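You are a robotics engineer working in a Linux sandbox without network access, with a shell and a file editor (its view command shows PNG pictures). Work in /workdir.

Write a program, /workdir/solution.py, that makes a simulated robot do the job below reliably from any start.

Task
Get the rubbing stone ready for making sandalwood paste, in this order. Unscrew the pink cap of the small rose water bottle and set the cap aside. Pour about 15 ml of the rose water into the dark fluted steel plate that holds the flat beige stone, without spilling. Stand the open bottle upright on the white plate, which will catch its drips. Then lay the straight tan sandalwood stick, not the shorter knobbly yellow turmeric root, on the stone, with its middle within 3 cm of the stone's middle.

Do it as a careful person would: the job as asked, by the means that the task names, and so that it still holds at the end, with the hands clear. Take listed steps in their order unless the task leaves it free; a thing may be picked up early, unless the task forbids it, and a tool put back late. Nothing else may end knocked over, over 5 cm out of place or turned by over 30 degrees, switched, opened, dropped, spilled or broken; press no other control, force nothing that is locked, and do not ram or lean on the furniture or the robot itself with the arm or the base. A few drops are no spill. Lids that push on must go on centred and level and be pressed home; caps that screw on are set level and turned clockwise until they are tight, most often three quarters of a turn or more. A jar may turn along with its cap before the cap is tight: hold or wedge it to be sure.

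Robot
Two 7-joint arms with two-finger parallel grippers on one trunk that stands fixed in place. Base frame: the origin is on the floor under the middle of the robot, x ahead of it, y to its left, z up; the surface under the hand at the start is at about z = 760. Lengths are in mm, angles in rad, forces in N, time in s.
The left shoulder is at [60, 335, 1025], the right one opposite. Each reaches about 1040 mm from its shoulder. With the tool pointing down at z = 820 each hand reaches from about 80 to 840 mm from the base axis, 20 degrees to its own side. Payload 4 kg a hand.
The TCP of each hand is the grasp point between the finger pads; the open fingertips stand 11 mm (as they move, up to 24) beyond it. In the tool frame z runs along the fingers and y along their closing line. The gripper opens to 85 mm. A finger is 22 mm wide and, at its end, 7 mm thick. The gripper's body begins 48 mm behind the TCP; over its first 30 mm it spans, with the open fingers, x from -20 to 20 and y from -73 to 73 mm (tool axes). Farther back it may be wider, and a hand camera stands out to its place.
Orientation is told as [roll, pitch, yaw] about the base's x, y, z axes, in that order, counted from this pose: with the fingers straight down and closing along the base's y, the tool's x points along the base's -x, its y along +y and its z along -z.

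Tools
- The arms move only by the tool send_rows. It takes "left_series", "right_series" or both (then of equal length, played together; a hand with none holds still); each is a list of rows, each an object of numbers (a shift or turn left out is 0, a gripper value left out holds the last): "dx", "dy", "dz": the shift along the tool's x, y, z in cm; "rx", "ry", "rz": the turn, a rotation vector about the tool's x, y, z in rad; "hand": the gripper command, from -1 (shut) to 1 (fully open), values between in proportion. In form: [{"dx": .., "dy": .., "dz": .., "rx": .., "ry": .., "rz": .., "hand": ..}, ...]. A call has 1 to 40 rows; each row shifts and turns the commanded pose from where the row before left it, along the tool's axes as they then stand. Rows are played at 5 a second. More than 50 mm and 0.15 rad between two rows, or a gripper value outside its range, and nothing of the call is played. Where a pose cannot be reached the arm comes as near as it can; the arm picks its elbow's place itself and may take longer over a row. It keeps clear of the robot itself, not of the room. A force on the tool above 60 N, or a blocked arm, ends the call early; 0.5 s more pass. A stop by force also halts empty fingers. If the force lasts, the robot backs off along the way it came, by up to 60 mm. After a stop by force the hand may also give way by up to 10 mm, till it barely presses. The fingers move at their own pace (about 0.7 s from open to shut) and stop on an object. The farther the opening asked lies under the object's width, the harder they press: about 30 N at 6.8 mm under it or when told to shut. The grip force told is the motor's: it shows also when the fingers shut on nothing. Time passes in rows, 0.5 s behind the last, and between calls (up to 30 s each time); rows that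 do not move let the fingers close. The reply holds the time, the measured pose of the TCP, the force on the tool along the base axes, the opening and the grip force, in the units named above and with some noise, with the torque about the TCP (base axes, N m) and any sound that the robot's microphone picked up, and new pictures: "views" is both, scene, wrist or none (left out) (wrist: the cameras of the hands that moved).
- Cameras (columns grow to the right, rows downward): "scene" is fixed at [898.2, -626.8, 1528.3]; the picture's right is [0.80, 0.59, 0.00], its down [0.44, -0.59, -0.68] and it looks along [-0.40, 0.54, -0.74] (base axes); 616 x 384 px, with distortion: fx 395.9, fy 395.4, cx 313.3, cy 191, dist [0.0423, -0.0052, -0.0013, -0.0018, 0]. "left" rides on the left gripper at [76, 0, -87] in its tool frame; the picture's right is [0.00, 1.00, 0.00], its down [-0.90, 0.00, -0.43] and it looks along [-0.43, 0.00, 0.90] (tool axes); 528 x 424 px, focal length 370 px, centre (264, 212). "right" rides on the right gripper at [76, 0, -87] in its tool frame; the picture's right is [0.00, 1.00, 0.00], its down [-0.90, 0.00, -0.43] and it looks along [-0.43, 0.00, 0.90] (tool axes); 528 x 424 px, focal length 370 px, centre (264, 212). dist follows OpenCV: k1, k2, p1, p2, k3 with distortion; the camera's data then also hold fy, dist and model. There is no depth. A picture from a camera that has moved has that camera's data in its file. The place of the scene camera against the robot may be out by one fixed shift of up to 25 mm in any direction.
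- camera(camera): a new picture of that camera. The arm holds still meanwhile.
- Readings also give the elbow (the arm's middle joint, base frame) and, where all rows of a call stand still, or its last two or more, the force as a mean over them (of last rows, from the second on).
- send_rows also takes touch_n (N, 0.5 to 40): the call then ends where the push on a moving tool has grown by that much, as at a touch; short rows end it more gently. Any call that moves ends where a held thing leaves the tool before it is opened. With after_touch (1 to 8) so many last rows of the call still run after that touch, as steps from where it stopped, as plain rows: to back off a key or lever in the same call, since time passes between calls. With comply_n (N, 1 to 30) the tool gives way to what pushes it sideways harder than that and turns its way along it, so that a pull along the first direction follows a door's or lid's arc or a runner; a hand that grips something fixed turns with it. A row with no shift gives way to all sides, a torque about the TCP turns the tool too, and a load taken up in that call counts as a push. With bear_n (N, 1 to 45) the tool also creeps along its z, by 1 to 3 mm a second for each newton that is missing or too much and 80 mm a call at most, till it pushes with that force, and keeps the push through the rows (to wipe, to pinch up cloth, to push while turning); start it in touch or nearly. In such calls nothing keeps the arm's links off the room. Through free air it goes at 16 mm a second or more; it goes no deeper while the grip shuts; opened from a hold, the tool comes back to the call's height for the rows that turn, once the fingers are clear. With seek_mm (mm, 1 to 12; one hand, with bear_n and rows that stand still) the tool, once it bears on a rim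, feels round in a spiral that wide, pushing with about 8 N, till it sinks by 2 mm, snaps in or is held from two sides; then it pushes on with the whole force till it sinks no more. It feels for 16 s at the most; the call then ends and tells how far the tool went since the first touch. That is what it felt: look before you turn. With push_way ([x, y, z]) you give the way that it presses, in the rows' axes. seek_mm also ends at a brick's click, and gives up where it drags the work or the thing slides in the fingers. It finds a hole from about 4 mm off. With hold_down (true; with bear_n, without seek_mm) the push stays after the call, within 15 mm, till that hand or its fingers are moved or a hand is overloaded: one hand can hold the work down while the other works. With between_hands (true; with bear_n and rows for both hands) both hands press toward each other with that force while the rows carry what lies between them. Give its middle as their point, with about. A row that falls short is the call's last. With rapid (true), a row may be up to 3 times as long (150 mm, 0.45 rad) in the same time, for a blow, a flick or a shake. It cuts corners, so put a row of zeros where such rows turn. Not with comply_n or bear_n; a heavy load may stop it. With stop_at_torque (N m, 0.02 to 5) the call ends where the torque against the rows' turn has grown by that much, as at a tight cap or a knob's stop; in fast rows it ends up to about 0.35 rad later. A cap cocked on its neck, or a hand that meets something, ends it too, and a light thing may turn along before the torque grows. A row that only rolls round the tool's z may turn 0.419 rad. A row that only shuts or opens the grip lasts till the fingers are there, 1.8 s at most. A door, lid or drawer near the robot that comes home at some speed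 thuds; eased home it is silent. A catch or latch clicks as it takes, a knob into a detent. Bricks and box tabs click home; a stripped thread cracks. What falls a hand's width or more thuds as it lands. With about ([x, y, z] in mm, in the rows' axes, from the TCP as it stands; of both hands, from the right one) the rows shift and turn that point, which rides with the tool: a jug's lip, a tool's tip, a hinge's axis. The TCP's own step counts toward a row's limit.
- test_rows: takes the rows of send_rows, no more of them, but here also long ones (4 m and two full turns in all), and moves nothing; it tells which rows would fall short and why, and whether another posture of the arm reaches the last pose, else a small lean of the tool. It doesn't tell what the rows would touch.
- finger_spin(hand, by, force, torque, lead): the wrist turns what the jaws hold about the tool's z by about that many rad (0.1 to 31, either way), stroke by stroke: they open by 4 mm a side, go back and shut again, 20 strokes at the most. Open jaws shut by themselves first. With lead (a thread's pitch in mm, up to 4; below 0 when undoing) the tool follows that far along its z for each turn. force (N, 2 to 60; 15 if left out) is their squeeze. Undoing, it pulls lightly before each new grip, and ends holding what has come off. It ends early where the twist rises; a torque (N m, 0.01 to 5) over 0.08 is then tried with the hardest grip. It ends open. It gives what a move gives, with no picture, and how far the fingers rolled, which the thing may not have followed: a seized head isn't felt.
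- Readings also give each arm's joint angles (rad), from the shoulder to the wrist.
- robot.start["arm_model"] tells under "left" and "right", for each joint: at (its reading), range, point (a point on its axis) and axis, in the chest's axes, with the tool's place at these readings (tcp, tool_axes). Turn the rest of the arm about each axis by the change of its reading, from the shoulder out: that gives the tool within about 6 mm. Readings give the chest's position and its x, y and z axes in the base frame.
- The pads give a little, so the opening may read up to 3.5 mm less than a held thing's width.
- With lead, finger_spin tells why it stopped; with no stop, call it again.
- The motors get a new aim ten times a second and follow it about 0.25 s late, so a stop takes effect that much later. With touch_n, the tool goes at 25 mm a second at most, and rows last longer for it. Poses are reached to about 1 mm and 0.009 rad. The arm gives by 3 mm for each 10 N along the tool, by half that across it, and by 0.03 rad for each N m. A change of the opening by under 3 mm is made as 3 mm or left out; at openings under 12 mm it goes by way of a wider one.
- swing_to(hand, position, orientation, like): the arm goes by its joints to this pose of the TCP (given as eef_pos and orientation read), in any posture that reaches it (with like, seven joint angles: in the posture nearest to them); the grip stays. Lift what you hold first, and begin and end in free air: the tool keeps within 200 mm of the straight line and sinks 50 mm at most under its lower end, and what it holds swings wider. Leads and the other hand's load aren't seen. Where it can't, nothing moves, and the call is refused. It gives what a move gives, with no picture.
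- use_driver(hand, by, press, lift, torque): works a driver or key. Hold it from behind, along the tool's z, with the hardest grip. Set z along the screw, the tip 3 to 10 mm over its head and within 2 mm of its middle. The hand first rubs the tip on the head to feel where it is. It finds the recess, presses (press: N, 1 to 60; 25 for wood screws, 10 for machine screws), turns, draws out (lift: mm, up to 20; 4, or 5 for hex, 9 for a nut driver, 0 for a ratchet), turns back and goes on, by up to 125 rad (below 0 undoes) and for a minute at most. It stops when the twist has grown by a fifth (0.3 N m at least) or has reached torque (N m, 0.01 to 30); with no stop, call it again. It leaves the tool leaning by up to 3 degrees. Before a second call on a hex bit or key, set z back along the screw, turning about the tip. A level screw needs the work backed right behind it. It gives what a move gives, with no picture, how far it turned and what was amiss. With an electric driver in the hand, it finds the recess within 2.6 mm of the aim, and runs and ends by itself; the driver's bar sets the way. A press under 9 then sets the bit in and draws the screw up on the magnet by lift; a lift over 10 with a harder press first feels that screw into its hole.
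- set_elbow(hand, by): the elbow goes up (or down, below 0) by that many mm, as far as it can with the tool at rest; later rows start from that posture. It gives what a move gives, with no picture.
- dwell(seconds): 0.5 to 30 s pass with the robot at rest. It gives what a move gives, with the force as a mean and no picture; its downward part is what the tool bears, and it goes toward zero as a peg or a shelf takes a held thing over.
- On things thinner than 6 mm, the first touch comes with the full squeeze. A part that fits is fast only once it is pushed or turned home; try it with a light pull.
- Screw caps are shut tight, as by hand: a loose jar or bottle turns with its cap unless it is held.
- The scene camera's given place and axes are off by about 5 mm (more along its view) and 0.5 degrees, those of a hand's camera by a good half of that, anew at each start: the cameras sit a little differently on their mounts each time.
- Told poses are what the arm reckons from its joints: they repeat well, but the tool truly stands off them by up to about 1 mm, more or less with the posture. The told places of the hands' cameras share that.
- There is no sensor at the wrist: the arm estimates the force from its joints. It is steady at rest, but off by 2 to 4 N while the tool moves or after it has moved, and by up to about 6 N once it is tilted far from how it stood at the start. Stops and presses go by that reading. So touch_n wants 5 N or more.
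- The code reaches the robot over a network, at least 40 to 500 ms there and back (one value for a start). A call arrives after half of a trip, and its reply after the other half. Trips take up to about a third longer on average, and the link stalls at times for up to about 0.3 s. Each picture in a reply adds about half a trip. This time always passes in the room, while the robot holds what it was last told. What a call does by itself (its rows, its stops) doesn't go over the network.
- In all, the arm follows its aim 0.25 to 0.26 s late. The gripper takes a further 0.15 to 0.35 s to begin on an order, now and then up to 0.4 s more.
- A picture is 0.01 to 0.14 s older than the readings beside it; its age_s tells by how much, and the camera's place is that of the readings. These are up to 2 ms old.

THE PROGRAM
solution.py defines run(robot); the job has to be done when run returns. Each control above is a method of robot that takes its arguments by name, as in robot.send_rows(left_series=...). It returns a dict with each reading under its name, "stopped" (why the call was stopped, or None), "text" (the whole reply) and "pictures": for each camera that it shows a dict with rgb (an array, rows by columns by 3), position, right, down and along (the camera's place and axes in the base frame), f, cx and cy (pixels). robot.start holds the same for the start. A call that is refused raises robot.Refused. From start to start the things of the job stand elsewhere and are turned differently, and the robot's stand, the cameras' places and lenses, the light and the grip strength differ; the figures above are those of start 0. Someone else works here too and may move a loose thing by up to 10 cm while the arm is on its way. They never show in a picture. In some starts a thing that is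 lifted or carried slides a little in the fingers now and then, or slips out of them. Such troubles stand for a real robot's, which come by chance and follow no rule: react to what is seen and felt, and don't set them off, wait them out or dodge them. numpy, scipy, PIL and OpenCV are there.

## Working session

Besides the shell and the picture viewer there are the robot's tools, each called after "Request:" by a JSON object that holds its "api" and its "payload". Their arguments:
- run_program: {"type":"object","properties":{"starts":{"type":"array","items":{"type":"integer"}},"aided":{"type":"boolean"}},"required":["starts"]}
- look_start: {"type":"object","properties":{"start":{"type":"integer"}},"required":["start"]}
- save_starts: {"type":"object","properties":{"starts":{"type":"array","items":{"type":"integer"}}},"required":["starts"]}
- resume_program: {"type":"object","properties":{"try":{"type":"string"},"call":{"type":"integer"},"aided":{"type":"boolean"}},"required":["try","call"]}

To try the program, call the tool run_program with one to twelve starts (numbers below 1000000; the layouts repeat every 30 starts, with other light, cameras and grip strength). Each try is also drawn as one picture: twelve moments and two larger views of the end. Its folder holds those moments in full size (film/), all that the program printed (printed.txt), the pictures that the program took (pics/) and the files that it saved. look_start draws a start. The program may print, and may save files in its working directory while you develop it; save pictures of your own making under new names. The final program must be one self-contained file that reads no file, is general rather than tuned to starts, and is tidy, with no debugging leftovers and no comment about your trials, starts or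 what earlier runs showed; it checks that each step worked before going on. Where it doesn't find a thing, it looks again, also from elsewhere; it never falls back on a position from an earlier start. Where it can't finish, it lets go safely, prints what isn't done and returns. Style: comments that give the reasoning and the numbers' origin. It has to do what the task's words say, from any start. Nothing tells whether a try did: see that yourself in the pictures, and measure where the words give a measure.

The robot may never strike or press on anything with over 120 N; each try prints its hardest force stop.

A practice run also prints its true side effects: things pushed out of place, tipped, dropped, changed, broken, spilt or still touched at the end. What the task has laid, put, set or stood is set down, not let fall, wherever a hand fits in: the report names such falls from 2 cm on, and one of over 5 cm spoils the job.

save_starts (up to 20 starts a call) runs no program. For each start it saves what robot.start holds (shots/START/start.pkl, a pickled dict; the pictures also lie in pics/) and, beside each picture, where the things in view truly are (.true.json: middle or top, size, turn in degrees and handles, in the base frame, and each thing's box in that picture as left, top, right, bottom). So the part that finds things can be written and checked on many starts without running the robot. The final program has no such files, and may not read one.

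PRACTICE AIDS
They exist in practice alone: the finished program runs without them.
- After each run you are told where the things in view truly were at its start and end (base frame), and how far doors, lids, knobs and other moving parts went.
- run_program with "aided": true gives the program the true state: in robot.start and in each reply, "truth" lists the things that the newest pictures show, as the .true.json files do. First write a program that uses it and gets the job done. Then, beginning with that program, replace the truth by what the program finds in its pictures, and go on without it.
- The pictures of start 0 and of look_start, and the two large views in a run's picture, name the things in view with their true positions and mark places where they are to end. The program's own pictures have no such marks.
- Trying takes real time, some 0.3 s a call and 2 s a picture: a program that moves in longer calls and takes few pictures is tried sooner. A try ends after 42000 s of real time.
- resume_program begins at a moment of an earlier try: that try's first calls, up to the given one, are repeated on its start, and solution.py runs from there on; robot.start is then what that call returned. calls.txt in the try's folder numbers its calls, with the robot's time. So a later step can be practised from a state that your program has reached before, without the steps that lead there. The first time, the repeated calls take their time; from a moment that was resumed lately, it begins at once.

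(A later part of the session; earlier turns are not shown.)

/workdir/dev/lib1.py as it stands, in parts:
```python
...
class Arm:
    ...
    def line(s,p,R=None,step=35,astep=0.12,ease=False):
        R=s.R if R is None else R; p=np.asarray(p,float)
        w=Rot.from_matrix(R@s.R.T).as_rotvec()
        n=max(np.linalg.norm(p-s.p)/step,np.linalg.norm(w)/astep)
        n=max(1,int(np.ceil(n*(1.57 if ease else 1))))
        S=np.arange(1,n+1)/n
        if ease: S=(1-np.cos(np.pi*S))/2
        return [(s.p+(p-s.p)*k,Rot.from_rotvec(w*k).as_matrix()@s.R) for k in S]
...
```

Request:
{"api": "run_program", "payload": {"starts": [1,3,5,6,7,9,10,11], "aided": true}}

```text
start 1: the program ran to its end; ended at 192 s after 92 calls; force stops 0; side effects: spilled 13 ml or g; something was spilt; picture: runs/011_start1/film.png
truly, at the start (base frame, mm): rose water bottle middle [605.0, 175.0, 821.0], turned 4.0 degrees; fluted steel plate middle [775.0, 149.0, 771.0], turned -90.0 degrees; side plate middle [487.0, -248.0, 770.0], turned 71.0 degrees; sandalwood stick middle [676.0, 15.0, 768.0], turned 0.0 degrees; rubbing stone top [768.0, 141.0, 775.0], turned -90.0 degrees; lid middle [605.0, 175.0, 878.0], turned 4.0 degrees; almond middle [695.0, 364.0, 764.0], turned -50.0 degrees; almond middle [730.0, 428.0, 768.0], turned 105.0 degrees; almond middle [745.0, 411.0, 768.0], turned -70.0 degrees; wide steel bowl middle [745.0, 425.0, 776.0], turned -90.0 degrees; part-rubbed almond middle [760.0, 400.0, 768.0], turned -91.0 degrees; almond middle [748.0, 441.0, 768.0], turned 80.0 degrees; small steel bowl middle [745.0, -105.0, 775.0], turned -90.0 degrees
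truly, at the end (base frame, mm): rose water bottle middle [478.0, -267.0, 828.0], turned -9.0 degrees; fluted steel plate middle [779.0, 148.0, 771.0], turned -93.0 degrees; side plate middle [487.0, -248.0, 770.0], turned 71.0 degrees; sandalwood stick middle [676.0, 15.0, 768.0], turned 0.0 degrees; rubbing stone top [771.0, 140.0, 775.0], turned -93.0 degrees; rubbing stone middle [779.0, 141.0, 769.0], turned -93.0 degrees; almond middle [695.0, 364.0, 764.0], turned -50.0 degrees; small steel bowl middle [745.0, -105.0, 775.0], turned -90.0 degrees; wide steel bowl middle [745.0, 425.0, 776.0], turned -90.0 degrees; almond middle [730.0, 428.0, 768.0], turned 105.0 degrees; almond middle [765.0, 424.0, 768.0], turned -85.0 degrees; almond middle [748.0, 441.0, 768.0], turned 80.0 degrees; turmeric root middle [865.0, 450.0, 767.0], turned -25.0 degrees; face-pack spatula middle [745.0, -186.0, 764.0], turned 7.0 degrees; lid middle [451.0, 400.0, 768.0], turned 159.0 degrees; glass bowl middle [977.0, -114.0, 788.0], turned -90.0 degrees

start 3: the program ran to its end; ended at 169 s after 92 calls; force stops 0; side effects: none; picture: runs/011_start3/film.png
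truly, at the start (base frame, mm): rose water bottle middle [494.0, -25.0, 821.0], turned -76.0 degrees; fluted steel plate middle [775.0, 199.0, 771.0], turned -90.0 degrees; side plate middle [500.0, -291.0, 770.0], turned 114.0 degrees; sandalwood stick middle [866.0, 37.0, 768.0], turned 0.0 degrees; rubbing stone top [768.0, 191.0, 775.0], turned -90.0 degrees; lid middle [494.0, -25.0, 878.0], turned -76.0 degrees; rubbing stone middle [775.0, 192.0, 769.0], turned -90.0 degrees; almond middle [695.0, 414.0, 764.0], turned -50.0 degrees; almond middle [745.0, 461.0, 768.0], turned -70.0 degrees; almond middle [730.0, 478.0, 768.0], turned 105.0 degrees; wide steel bowl middle [745.0, 475.0, 776.0], turned -90.0 degrees; small steel bowl middle [745.0, -55.0, 775.0], turned -90.0 degrees
truly, at the end (base frame, mm): rose water bottle middle [501.0, -291.0, 828.0], turned -83.0 degrees; fluted steel plate middle [775.0, 199.0, 771.0], turned -90.0 degrees; side plate middle [500.0, -291.0, 770.0], turned 114.0 degrees; sandalwood stick middle [866.0, 37.0, 768.0], turned 0.0 degrees; rubbing stone top [768.0, 191.0, 775.0], turned -90.0 degrees; rubbing stone middle [775.0, 192.0, 769.0], turned -90.0 degrees; almond middle [695.0, 414.0, 764.0], turned -50.0 degrees; small steel bowl middle [745.0, -55.0, 775.0], turned -90.0 degrees; wide steel bowl middle [745.0, 475.0, 776.0], turned -90.0 degrees; lid middle [450.0, 400.0, 768.0], turned -178.0 degrees; face-pack spatula middle [745.0, -136.0, 764.0], turned 7.0 degrees; turmeric root middle [865.0, 501.0, 767.0], turned -25.0 degrees; glass bowl middle [977.0, -64.0, 788.0], turned -90.0 degrees; dial middle [1115.0, 130.0, 808.0], turned to 0.0 degrees (shut 0.0, open 355.0); teaspoon middle [755.0,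 -185.0, 767.0], turned -4.0 degrees; kitchen timer middle [1115.0, 130.0, 777.0], turned -100.0 degrees
truly, parts that move: dial turns from 0 (shut) to 355 (open) degrees: 0 at the start, 0 to 0 on the way, 0 at the end

start 5: the program ran to its end; ended at 184 s after 92 calls; force stops 0; side effects: none; picture: runs/011_start5/film.png
truly, at the start (base frame, mm): rose water bottle middle [492.0, -63.0, 821.0], turned 82.0 degrees; fluted steel plate middle [725.0, 149.0, 771.0], turned -90.0 degrees; side plate middle [441.0, -333.0, 770.0], turned 37.0 degrees; sandalwood stick middle [774.0, -32.0, 768.0], turned 0.0 degrees; rubbing stone top [718.0, 141.0, 775.0], turned -90.0 degrees; lid middle [492.0, -63.0, 878.0], turned 82.0 degrees; face-pack spatula middle [695.0, -186.0, 764.0], turned 7.0 degrees; almond middle [645.0, 364.0, 764.0], turned -50.0 degrees; small steel bowl middle [695.0, -105.0, 775.0], turned -90.0 degrees; teaspoon middle [705.0, -235.0, 767.0], turned -4.0 degrees; rubbing stone middle [725.0, 142.0, 769.0], turned -90.0 degrees; lid middle [750.0, -320.0, 800.0], turned -90.0 degrees; little glass jar middle [750.0, -320.0, 781.0], turned -90.0 degrees; almond middle [680.0, 428.0, 768.0], turned 105.0 degrees; wide steel bowl middle [695.0, 425.0, 776.0], turned -90.0 degrees; almond middle [698.0, 441.0, 768.0], turned 80.0 degrees
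truly, at the end (base frame, mm): rose water bottle middle [440.0, -333.0, 828.0], turned 80.0 degrees; fluted steel plate middle [725.0, 149.0, 771.0], turned -90.0 degrees; side plate middle [441.0, -333.0, 770.0], turned 37.0 degrees; sandalwood stick middle [774.0, -32.0, 768.0], turned 0.0 degrees; rubbing stone top [718.0, 141.0, 775.0], turned -90.0 degrees; rubbing stone middle [725.0, 142.0, 769.0], turned -90.0 degrees; almond middle [645.0, 364.0, 764.0], turned -50.0 degrees; small steel bowl middle [695.0, -105.0, 775.0], turned -90.0 degrees; wide steel bowl middle [695.0, 425.0, 776.0], turned -90.0 degrees; lid middle [449.0, 400.0, 768.0], turned -22.0 degrees; turmeric root middle [815.0, 450.0, 767.0], turned -25.0 degrees; face-pack spatula middle [695.0, -186.0, 764.0], turned 7.0 degrees; glass bowl middle [927.0, -114.0, 788.0], turned -90.0 degrees; dial middle [1065.0, 80.0, 808.0], turned to 0.0 degrees (shut 0.0, open 355.0); teaspoon middle [705.0, -235.0, 767.0], turned -4.0 degrees; kitchen timer middle [1065.0, 80.0, 777.0], turned -100.0 degrees
truly, parts that move: dial turns from 0 (shut) to 355 (open) degrees: 0 at the start, 0 to 0 on the way, 0 at the end

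start 6: the program ran to its end; ended at 178 s after 92 calls; force stops 0; side effects: none; picture: runs/011_start6/film.png
truly, at the start (base frame, mm): rose water bottle middle [495.0, 230.0, 821.0], turned 87.0 degrees; fluted steel plate middle [725.0, 199.0, 771.0], turned -90.0 degrees; side plate middle [409.0, -270.0, 770.0], turned -90.0 degrees; sandalwood stick middle [653.0, 17.0, 768.0], turned 0.0 degrees; rubbing stone top [718.0, 191.0, 775.0], turned -90.0 degrees; lid middle [495.0, 230.0, 878.0], turned 87.0 degrees; face-pack spatula middle [695.0, -136.0, 764.0], turned 7.0 degrees; small steel bowl middle [695.0, -55.0, 775.0], turned -90.0 degrees; teaspoon middle [705.0, -185.0, 767.0], turned -4.0 degrees
truly, at the end (base frame, mm): rose water bottle middle [409.0, -268.0, 828.0], turned 95.0 degrees; fluted steel plate middle [725.0, 199.0, 771.0], turned -90.0 degrees; side plate middle [409.0, -270.0, 770.0], turned -90.0 degrees; sandalwood stick middle [653.0, 17.0, 768.0], turned 0.0 degrees; rubbing stone top [718.0, 191.0, 775.0], turned -90.0 degrees; rubbing stone middle [725.0, 192.0, 769.0], turned -90.0 degrees; almond middle [645.0, 414.0, 764.0], turned -50.0 degrees; small steel bowl middle [695.0, -55.0, 775.0], turned -90.0 degrees; wide steel bowl middle [695.0, 475.0, 776.0], turned -90.0 degrees; lid middle [451.0, 400.0, 768.0], turned -21.0 degrees; turmeric root middle [815.0, 500.0, 767.0], turned -25.0 degrees; face-pack spatula middle [695.0, -136.0, 764.0], turned 7.0 degrees; glass bowl middle [927.0, -64.0, 788.0], turned -90.0 degrees; dial middle [1065.0, 130.0, 808.0], turned to 0.0 degrees (shut 0.0, open 355.0); teaspoon middle [705.0, -185.0, 767.0], turned -4.0 degrees; sponge middle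 [710.0, -430.0, 776.0]
truly, parts that move: dial turns from 0 (shut) to 355 (open) degrees: 0 at the start, 0 to 0 on the way, 0 at the end

start 7: the program ran to its end; ended at 186 s after 93 calls; force stops 0; side effects: none; picture: runs/011_start7/film.png
truly, at the start (base frame, mm): rose water bottle middle [436.0, -104.0, 821.0], turned -79.0 degrees; fluted steel plate middle [725.0, 199.0, 771.0], turned -90.0 degrees; side plate middle [401.0, -324.0, 770.0], turned -90.0 degrees; sandalwood stick middle [642.0, 29.0, 768.0], turned 0.0 degrees; rubbing stone top [718.0, 191.0, 775.0], turned -90.0 degrees; lid middle [436.0, -104.0, 878.0], turned -79.0 degrees; face-pack spatula middle [695.0, -136.0, 764.0], turned 7.0 degrees; small steel bowl middle [695.0, -55.0, 775.0], turned -90.0 degrees; rubbing stone middle [725.0, 192.0, 769.0], turned -90.0 degrees; teaspoon middle [705.0, -185.0, 767.0], turned -4.0 degrees; lid middle [750.0, -270.0, 800.0], turned -90.0 degrees
truly, at the end (base frame, mm): rose water bottle middle [402.0, -324.0, 828.0], turned -89.0 degrees; fluted steel plate middle [725.0, 199.0, 771.0], turned -90.0 degrees; side plate middle [401.0, -324.0, 770.0], turned -90.0 degrees; sandalwood stick middle [642.0, 29.0, 768.0], turned 0.0 degrees; rubbing stone top [718.0, 191.0, 775.0], turned -90.0 degrees; rubbing stone middle [725.0, 192.0, 769.0], turned -90.0 degrees; almond middle [645.0, 414.0, 764.0], turned -50.0 degrees; small steel bowl middle [695.0, -55.0, 775.0], turned -90.0 degrees; wide steel bowl middle [695.0, 475.0, 776.0], turned -90.0 degrees; lid middle [451.0, 400.0, 768.0], turned 60.0 degrees; face-pack spatula middle [695.0, -136.0, 764.0], turned 7.0 degrees; turmeric root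 middle [815.0, 500.0, 767.0], turned -25.0 degrees; glass bowl middle [927.0, -64.0, 788.0], turned -90.0 degrees; dial middle [1065.0, 130.0, 808.0], turned to 0.0 degrees (shut 0.0, open 355.0); teaspoon middle [705.0, -185.0, 767.0], turned -4.0 degrees; kitchen timer middle [1065.0, 130.0, 777.0], turned -100.0 degrees
truly, parts that move: dial turns from 0 (shut) to 355 (open) degrees: 0 at the start, 0 to 0 on the way, 0 at the end

start 9: the program ran to its end; ended at 196 s after 92 calls; force stops 0; side effects: none; picture: runs/011_start9/film.png
truly, at the start (base frame, mm): rose water bottle middle [649.0, 158.0, 821.0], turned 103.0 degrees; fluted steel plate middle [825.0, 149.0, 771.0], turned -90.0 degrees; side plate middle [613.0, -367.0, 770.0], turned -176.0 degrees; sandalwood stick middle [708.0, -37.0, 768.0], turned 0.0 degrees; rubbing stone top [818.0, 141.0, 775.0], turned -90.0 degrees; lid middle [649.0, 158.0, 878.0], turned 103.0 degrees; almond middle [745.0, 364.0, 764.0], turned -50.0 degrees; almond middle [780.0, 428.0, 768.0], turned 105.0 degrees
truly, at the end (base frame, mm): rose water bottle middle [613.0, -366.0, 828.0], turned 69.0 degrees; fluted steel plate middle [825.0, 149.0, 771.0], turned -90.0 degrees; side plate middle [613.0, -367.0, 770.0], turned -176.0 degrees; sandalwood stick middle [708.0, -37.0, 768.0], turned 0.0 degrees; rubbing stone top [818.0, 141.0, 775.0], turned -90.0 degrees; rubbing stone middle [825.0, 142.0, 769.0], turned -90.0 degrees; almond middle [745.0, 364.0, 764.0], turned -50.0 degrees; small steel bowl middle [795.0, -105.0, 775.0], turned -90.0 degrees; wide steel bowl middle [795.0, 425.0, 776.0], turned -90.0 degrees; turmeric root middle [915.0, 450.0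, 767.0], turned -25.0 degrees; face-pack spatula middle [795.0, -186.0, 764.0], turned 7.0 degrees; glass bowl middle [1027.0, -115.0, 788.0], turned -90.0 degrees; dial middle [1165.0, 80.0, 808.0], turned to 0.0 degrees (shut 0.0, open 355.0); teaspoon middle [805.0, -235.0, 767.0], turned -4.0 degrees; lid middle [451.0, 401.0, 768.0], turned -97.0 degrees; kitchen timer middle [1165.0, 80.0, 777.0], turned -100.0 degrees
truly, parts that move: right table drawer slides from 0 (shut) to 300 (open) mm: 0 at the start, 0 to 0 on the way, 0 at the end; dial turns from 0 (shut) to 355 (open) degrees: 0 at the start, 0 to 0 on the way, 0 at the end

start 10: the program ran to its end; ended at 173 s after 92 calls; force stops 0; side effects: none; picture: runs/011_start10/film.png
truly, at the start (base frame, mm): rose water bottle middle [399.0, 4.0, 821.0], turned -145.0 degrees; fluted steel plate middle [725.0, 149.0, 771.0], turned -90.0 degrees; side plate middle [465.0, -193.0, 770.0], turned 127.0 degrees; sandalwood stick middle [715.0, 22.0, 768.0], turned 0.0 degrees; rubbing stone top [718.0, 141.0, 775.0], turned -90.0 degrees; lid middle [399.0, 4.0, 878.0], turned -145.0 degrees; almond middle [645.0, 364.0, 764.0], turned -50.0 degrees; small steel bowl middle [695.0, -105.0, 775.0], turned -90.0 degrees; face-pack spatula middle [695.0, -186.0, 764.0], turned 7.0 degrees; almond middle [680.0, 428.0, 768.0], turned 105.0 degrees; rubbing stone middle [725.0, 142.0, 769.0], turned -90.0 degrees; almond middle [695.0, 411.0, 768.0], turned -70.0 degrees; wide steel bowl middle [695.0, 425.0, 776.0], turned -90.0 degrees; part-rubbed almond middle [710.0, 400.0, 768.0], turned -91.0 degrees; teaspoon middle [705.0, -235.0, 767.0], turned -4.0 degrees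; almond middle [698.0, 441.0, 768.0], turned 80.0 degrees
truly, at the end (base frame, mm): rose water bottle middle [466.0, -192.0, 828.0], turned -157.0 degrees; fluted steel plate middle [725.0, 149.0, 771.0], turned -90.0 degrees; side plate middle [465.0, -193.0, 770.0], turned 127.0 degrees; sandalwood stick middle [715.0, 22.0, 768.0], turned 0.0 degrees; rubbing stone top [718.0, 141.0, 775.0], turned -90.0 degrees; rubbing stone middle [725.0, 142.0, 769.0], turned -90.0 degrees; almond middle [645.0, 364.0, 764.0], turned -50.0 degrees; small steel bowl middle [695.0, -105.0, 775.0], turned -90.0 degrees; part-rubbed almond middle [710.0, 400.0, 768.0], turned -91.0 degrees; almond middle [695.0, 411.0, 768.0], turned -70.0 degrees; wide steel bowl middle [695.0, 425.0, 776.0], turned -90.0 degrees; almond middle [680.0, 428.0, 768.0], turned 105.0 degrees; almond middle [715.0, 424.0, 768.0], turned -85.0 degrees; almond middle [698.0, 441.0, 768.0], turned 80.0 degrees; lid middle [446.0, 402.0, 768.0], turned 132.0 degrees; turmeric root middle [815.0, 450.0, 767.0], turned -25.0 degrees

start 11: the program ran to its end; ended at 175 s after 92 calls; force stops 0; side effects: none; picture: runs/011_start11/film.png
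truly, at the start (base frame, mm): rose water bottle middle [520.0, 72.0, 821.0], turned -70.0 degrees; fluted steel plate middle [776.0, 249.0, 771.0], turned -90.0 degrees; side plate middle [496.0, -107.0, 770.0], turned 98.0 degrees; sandalwood stick middle [798.0, 88.0, 768.0], turned 0.0 degrees; rubbing stone top [768.0, 241.0, 775.0], turned -90.0 degrees; lid middle [520.0, 72.0, 878.0], turned -70.0 degrees; face-pack spatula middle [745.0, -86.0, 764.0], turned 7.0 degrees; teaspoon middle [755.0, -135.0, 767.0], turned -4.0 degrees; lid middle [800.0, -220.0, 800.0], turned -90.0 degrees; small steel bowl middle [745.0, -5.0, 775.0], turned -90.0 degrees; little glass jar middle [800.0, -220.0, 781.0], turned -90.0 degrees; sponge middle [760.0, -380.0, 776.0]; almond middle [695.0, 464.0, 764.0], turned -50.0 degrees; rubbing stone middle [775.0, 242.0, 769.0], turned -90.0 degrees
truly, at the end (base frame, mm): rose water bottle middle [497.0, -103.0, 828.0], turned -64.0 degrees; fluted steel plate middle [775.0, 249.0, 771.0], turned -90.0 degrees; side plate middle [496.0, -107.0, 770.0], turned 98.0 degrees; sandalwood stick middle [798.0, 88.0, 768.0], turned 0.0 degrees; rubbing stone top [768.0, 241.0, 775.0], turned -90.0 degrees; rubbing stone middle [775.0, 242.0, 769.0], turned -90.0 degrees; almond middle [695.0, 464.0, 764.0], turned -50.0 degrees; small steel bowl middle [745.0, -5.0, 775.0], turned -90.0 degrees; wide steel bowl middle [745.0, 525.0, 776.0], turned -90.0 degrees; almond middle [730.0, 528.0, 768.0], turned 105.0 degrees; almond middle [748.0, 541.0, 768.0], turned 80.0 degrees; lid middle [448.0, 399.0, 768.0], turned -176.0 degrees; face-pack spatula middle [745.0, -86.0, 764.0], turned 7.0 degrees; turmeric root middle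 [865.0, 550.0, 767.0], turned -25.0 degrees; almond middle [700.0, 611.0, 764.0], turned 30.0 degrees; glass bowl middle [977.0, -14.0, 788.0], turned -90.0 degrees
truly, parts that move: dial turns from 0 (shut) to 355 (open) degrees: 0 at the start, 0 to 0 on the way, 0 at the end
```

```bash
cd /workdir && sed -n '5,40p' runs/011_start1/dbg.txt | cut -c1-150 | grep -v "^cap\|^pre\|^far\|^park"; cat > dev/sheet.py <<'EOF'
import pickle,cv2,numpy as np
def load(run): return pickle.load(open(f'runs/{run}/log.pkl','rb'))
def lab(e,sl=np.s_[:,:],s=1,txt=None):
    im=cv2.resize(e['pic']['rgb'][sl][:,:,::-1],None,fx=s,fy=s,interpolation=cv2.INTER_CUBIC if s>=1 else cv2.INTER_AREA).copy()
    cv2.putText(im,str(txt or e['tag']),(3,12),0,0.4,(0,255,255),1); return im
def grid(ims,cols,out='view/a.png'):
    h=max(i.shape[0] for i in ims); w=max(i.shape[1] for i in ims); rows=(len(ims)+cols-1)//cols
    C=np.zeros((rows*h,cols*w,3),np.uint8)
    for k,i in enumerate(ims): C[k//cols*h:k//cols*h+i.shape[0],k%cols*w:k%cols*w+i.shape[1]]=i
    cv2.imwrite(out,C)
EOF
python3 -c "
import sys; sys.path.insert(0,'dev')
from sheet import *
log=load('011_start1'); i=[e['tag'] for e in log].index('held')
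grid([lab(e,np.s_[:,90:440],0.6) for e in log[i:] if e['hand']=='right'][:21],7)"
```

```text
swing right t 28.1 err [-0.7  0.  -0.2] q [-0.32  0.35  0.13  2.09  1.96 -1.38 -0.69] None
moved [0. 0. 0.]
grip right t 38.4 p [603.7 172.1 824.6] err [ 0.  -0.6 -0.2] 0.4 F [-1.1  0.5  2.9] w 41.6 36.9 q [ 0.39  1.16 -0.13  1.66  0.84 -1.01 -0.17] None []
 left t 39.4 p [ 447.8  228.4 1116.6] err [-157.2   53.4   76.6] 90.9 F [0.2 0.1 0.5] w 85.3 0.1 q [-0.46  0.94 -2.03  1.38  0.97  2.04  3.07] None ['
['fingers rolled: -5.76', 'strokes: 3', 'stopped: it has come off its thread and is still held'] [604.2 174.9 903.7] [ 2.1 -0.7 -1.2] 26.5
lift left t 80.5 p [604.4 175.4 948.6] err [ 0.2  0.5 -0.1] 0.0 F [ 1.1 -0.1  0.7] w 26.5 38.2 q [ 0.59  0.73  0.62  1.2  -0.41  1.33 -3.01] None []
lift right t 97.1 p [603.1 171.8 875.4] err [-0.6 -0.9  0.6] 0.5 F [-1.3 -0.3 -0.1] w 41.2 37.2 q [ 0.38  1.05 -0.15  1.69  0.86 -0.95 -0.22] None []
lev right t 110.8 p [543.1  83.  894.5] err [-0.    0.17  0.76] 0.4 F [-1.   1.5 -0.3] w 41.2 37.7 q [ 0.86  0.73  0.45  1.41  2.44 -0.87 -2.06] None 
over right t 118.2 p [746.6 164.6 836.5] err [-0.21 -0.63  1.42] 0.3 F [-2.3 -0.7  3.3] w 41.2 35.5 q [ 0.56  1.11  0.07  1.36  0.58 -0.55 -1.35] None
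70 right t 120.7 p [740.4 171.6 829.7] err [ 1.01 -0.06 -0.55] 0.4 F [-0.6 -0.2  0.9] w 40.7 35.7 q [ 0.36  1.18 -0.21  1.29  0.89 -0.52 -1.7 ] None [
72 right t 124.7 p [737.7 172.5 829.7] err [-1.22  0.43 -0.24] 0.3 F [-0.5 -0.2  1.3] w 40.7 36.1 q [ 0.34  1.18 -0.24  1.29  0.93 -0.51 -1.74] None [
76 right t 129.0 p [738.4 172.4 830.1] err [ 0.28 -0.36  0.74] 0.4 F [-1.4 -1.   1.3] w 40.7 35.2 q [ 0.33  1.19 -0.26  1.27  1.   -0.52 -1.84] None [
80 right t 133.2 p [737.1 173.3 829. ] err [-0.43  0.03  0.15] 0.3 F [-0.8 -0.9  1.1] w 40.7 35.5 q [ 0.29  1.21 -0.29  1.25  1.05 -0.53 -1.92] None [
84 right t 137.5 p [737.2 173.5 832.3] err [ 0.04 -0.1  -0.58] 0.2 F [-1.8 -0.9  0.7] w 40.7 34.8 q [ 0.27  1.23 -0.33  1.24  1.14 -0.53 -2.03] None [
lev right t 160.3 p [542.7  83.1 893.9] err [-0.4   0.27  0.16] 0.3 F [-1.4  1.6  0.5] w 40.3 33.9 q [ 1.03  0.8   0.78  1.44  2.17 -0.99 -1.9 ] None 
white0 right t 172.9 p [ 436.4 -365.6  932.8] err [ 0.63 -0.77 -1.65] 0.3 F [-1.1 -0.3  0.8] w 40.3 32.9 q [-0.27  0.77  0.81  2.06  1.97 -1.75 -0.21]
white moved [0. 0. 0.]
white1 right t 176.3 p [ 485.7 -250.3  856.6] err [-0.18  0.04 -0.2 ] 0.4 F [-1.1 -0.1  1.7] w 40.3 33.8 q [-0.24  1.06  0.45  2.12  1.63 -1.71  0.03]
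white moved [0. 0. 0.]
set right t 178.2 p [ 486.5 -251.3  849.4] err [ 0.62 -0.96 27.6 ] 0.5 F [-1.9  0.1  3.4] w 40.3 33.7 q [-0.25  1.09  0.44  2.11  1.62 -1.71  0.04] st
stick0 left t 189.9 p [644.3  43.9 943.7] err [-0.42 -1.1  -1.11] 0.1 F [0.3 0.9 0.3] w 85.3 0.1 q [ 0.92  0.6   0.38  1.74  0.97  0.3  -1.53] None []
stick moved [0. 0. 0.]
stone left t 191.9 p [714.3 149.9 944.7] err [0.65 0.9  0.21] 0.2 F [ 0.5 -0.2  0.1] w 85.3 0.0 q [ 0.38  0.6   0.01  1.62  0.77  0.33 -1.04] None []
```

View /workdir/view/a.png

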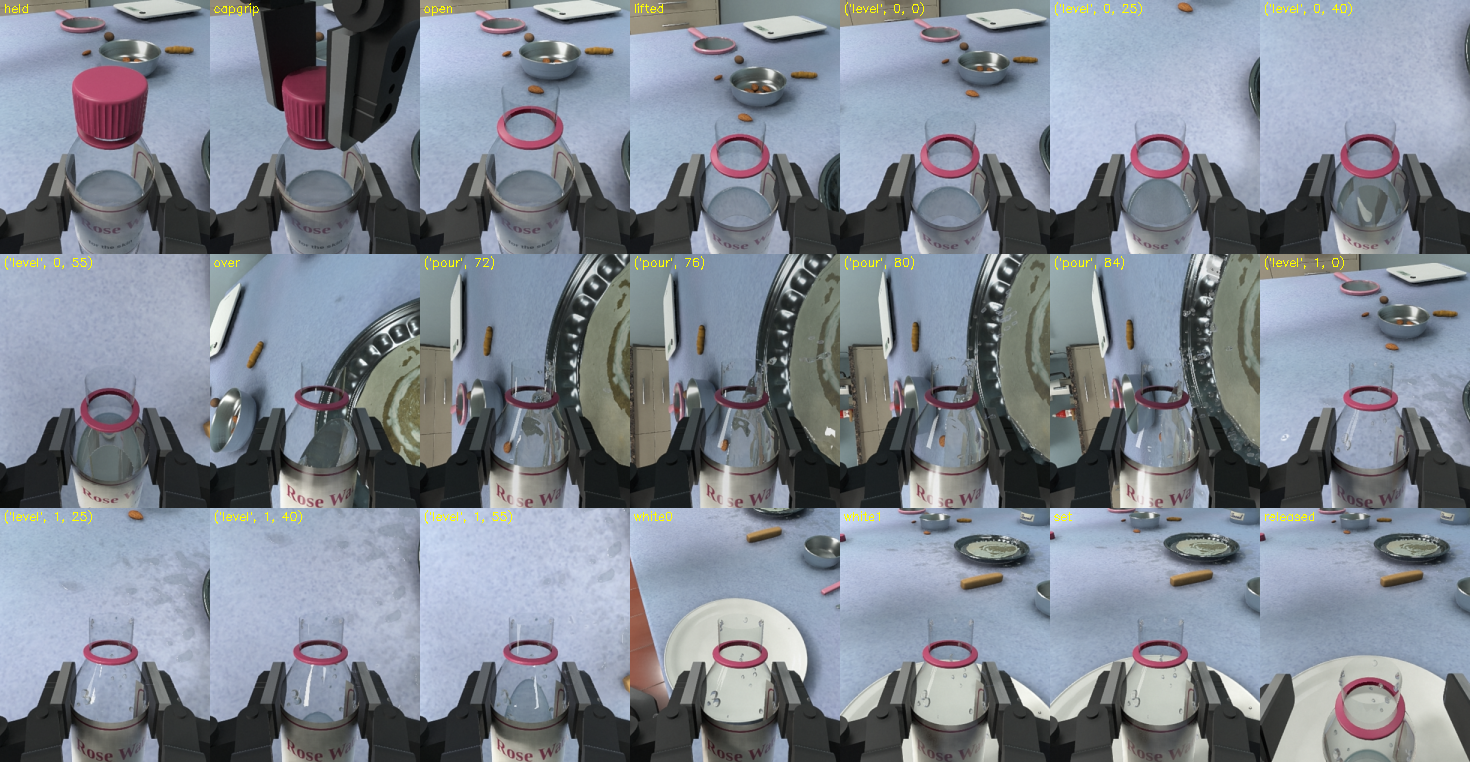

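```bash
cd /workdir && python3 -c "
import sys; sys.path.insert(0,'dev')
from sheet import *
ims=[]
for run in ['010_start2']+['011_start%d'%s for s in (3,5,6,7,9,10,11)]:
    d={e['tag']:e for e in load(run)}
    for t in ['open',('level',0,0),('level',0,25),('level',0,40),('level',0,55),('pour',76),('pour',84),('level',1,25),('level',1,55)]:
        ims.append(lab(d[t],np.s_[170:370,175:355],0.9,run[9:]+str(t).replace('level','L')))
grid(ims,9)"
```

```text
(no output)
```

View /workdir/view/a.png

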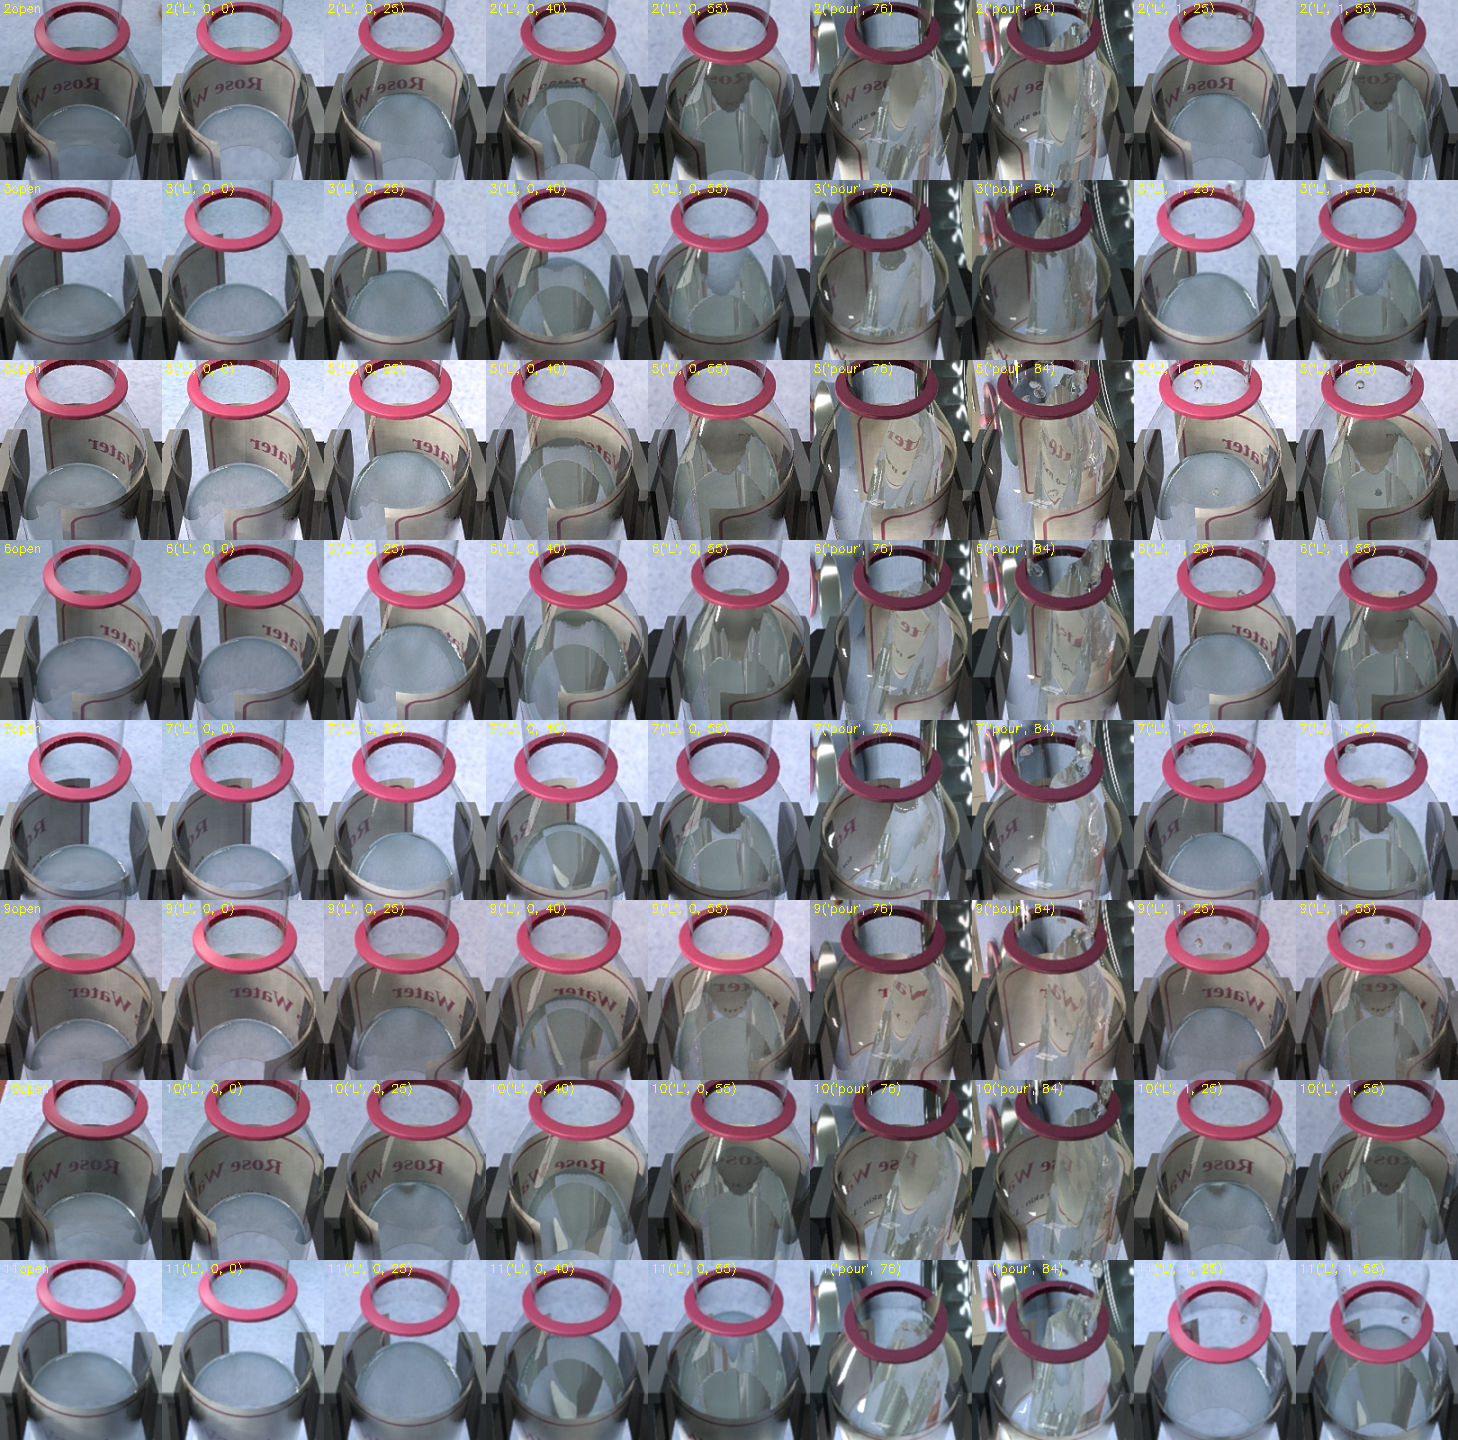

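```bash
cd /workdir && python3 -c "
import sys; sys.path.insert(0,'dev')
from sheet import *
import json
def rectify(P,base,hs,rs):
    side=np.cross([0,0,1],P['position']-base); side/=np.linalg.norm(side)
    X=base+hs[:,None,None]*np.array([0,0,1.])+rs[None,:,None]*side
    d=X-P['position']; z=d@P['along']
    return cv2.remap(P['rgb'],(P['cx']+P['f']*(d@P['right'])/z).astype('f4'),(P['cy']+P['f']*(d@P['down'])/z).astype('f4'),cv2.INTER_CUBIC)[:,:,::-1].copy()
hs=np.arange(132,-6,-1/6); rs=np.arange(-30,30,1/6)
ims=[]
e=[e for e in load('008_start0') if e['tag']==('L',0)][0]; ims.append(rectify(e['pic'],e['p']-[0,0,52],hs,rs))
e=load('009_start0')[0]; ims.append(rectify(e['pic'],e['p']-[0,0,52],hs,rs))
for n in ('003_right','004_right'):
    P={k:np.array(v) for k,v in json.load(open(f'runs/003_start0/pics/{n}.json')).items()}; P['rgb']=cv2.imread(f'runs/003_start0/pics/{n}.png')[:,:,::-1]
    ims.append(rectify(P,np.array([626,113,760.]),hs,rs))
for im in ims:
    im[:]=np.clip(im*1.35,0,255)
    for h in range(0,131,10):
        y=int((132-h)*6); cv2.line(im,(0,y),(25,y),(0,255,0),1); cv2.line(im,(335,y),(360,y),(0,255,0),1); cv2.putText(im,str(h),(0,y-2),0,0.35,(0,255,255),1)
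    for r in range(-20,21,10): cv2.line(im,(int((r+30)*6),0),(int((r+30)*6),20),(0,255,0),1); cv2.line(im,(int((r+30)*6),800),(int((r+30)*6),828),(0,255,0),1)
grid(ims,4)"
```

```text
(no output)
```

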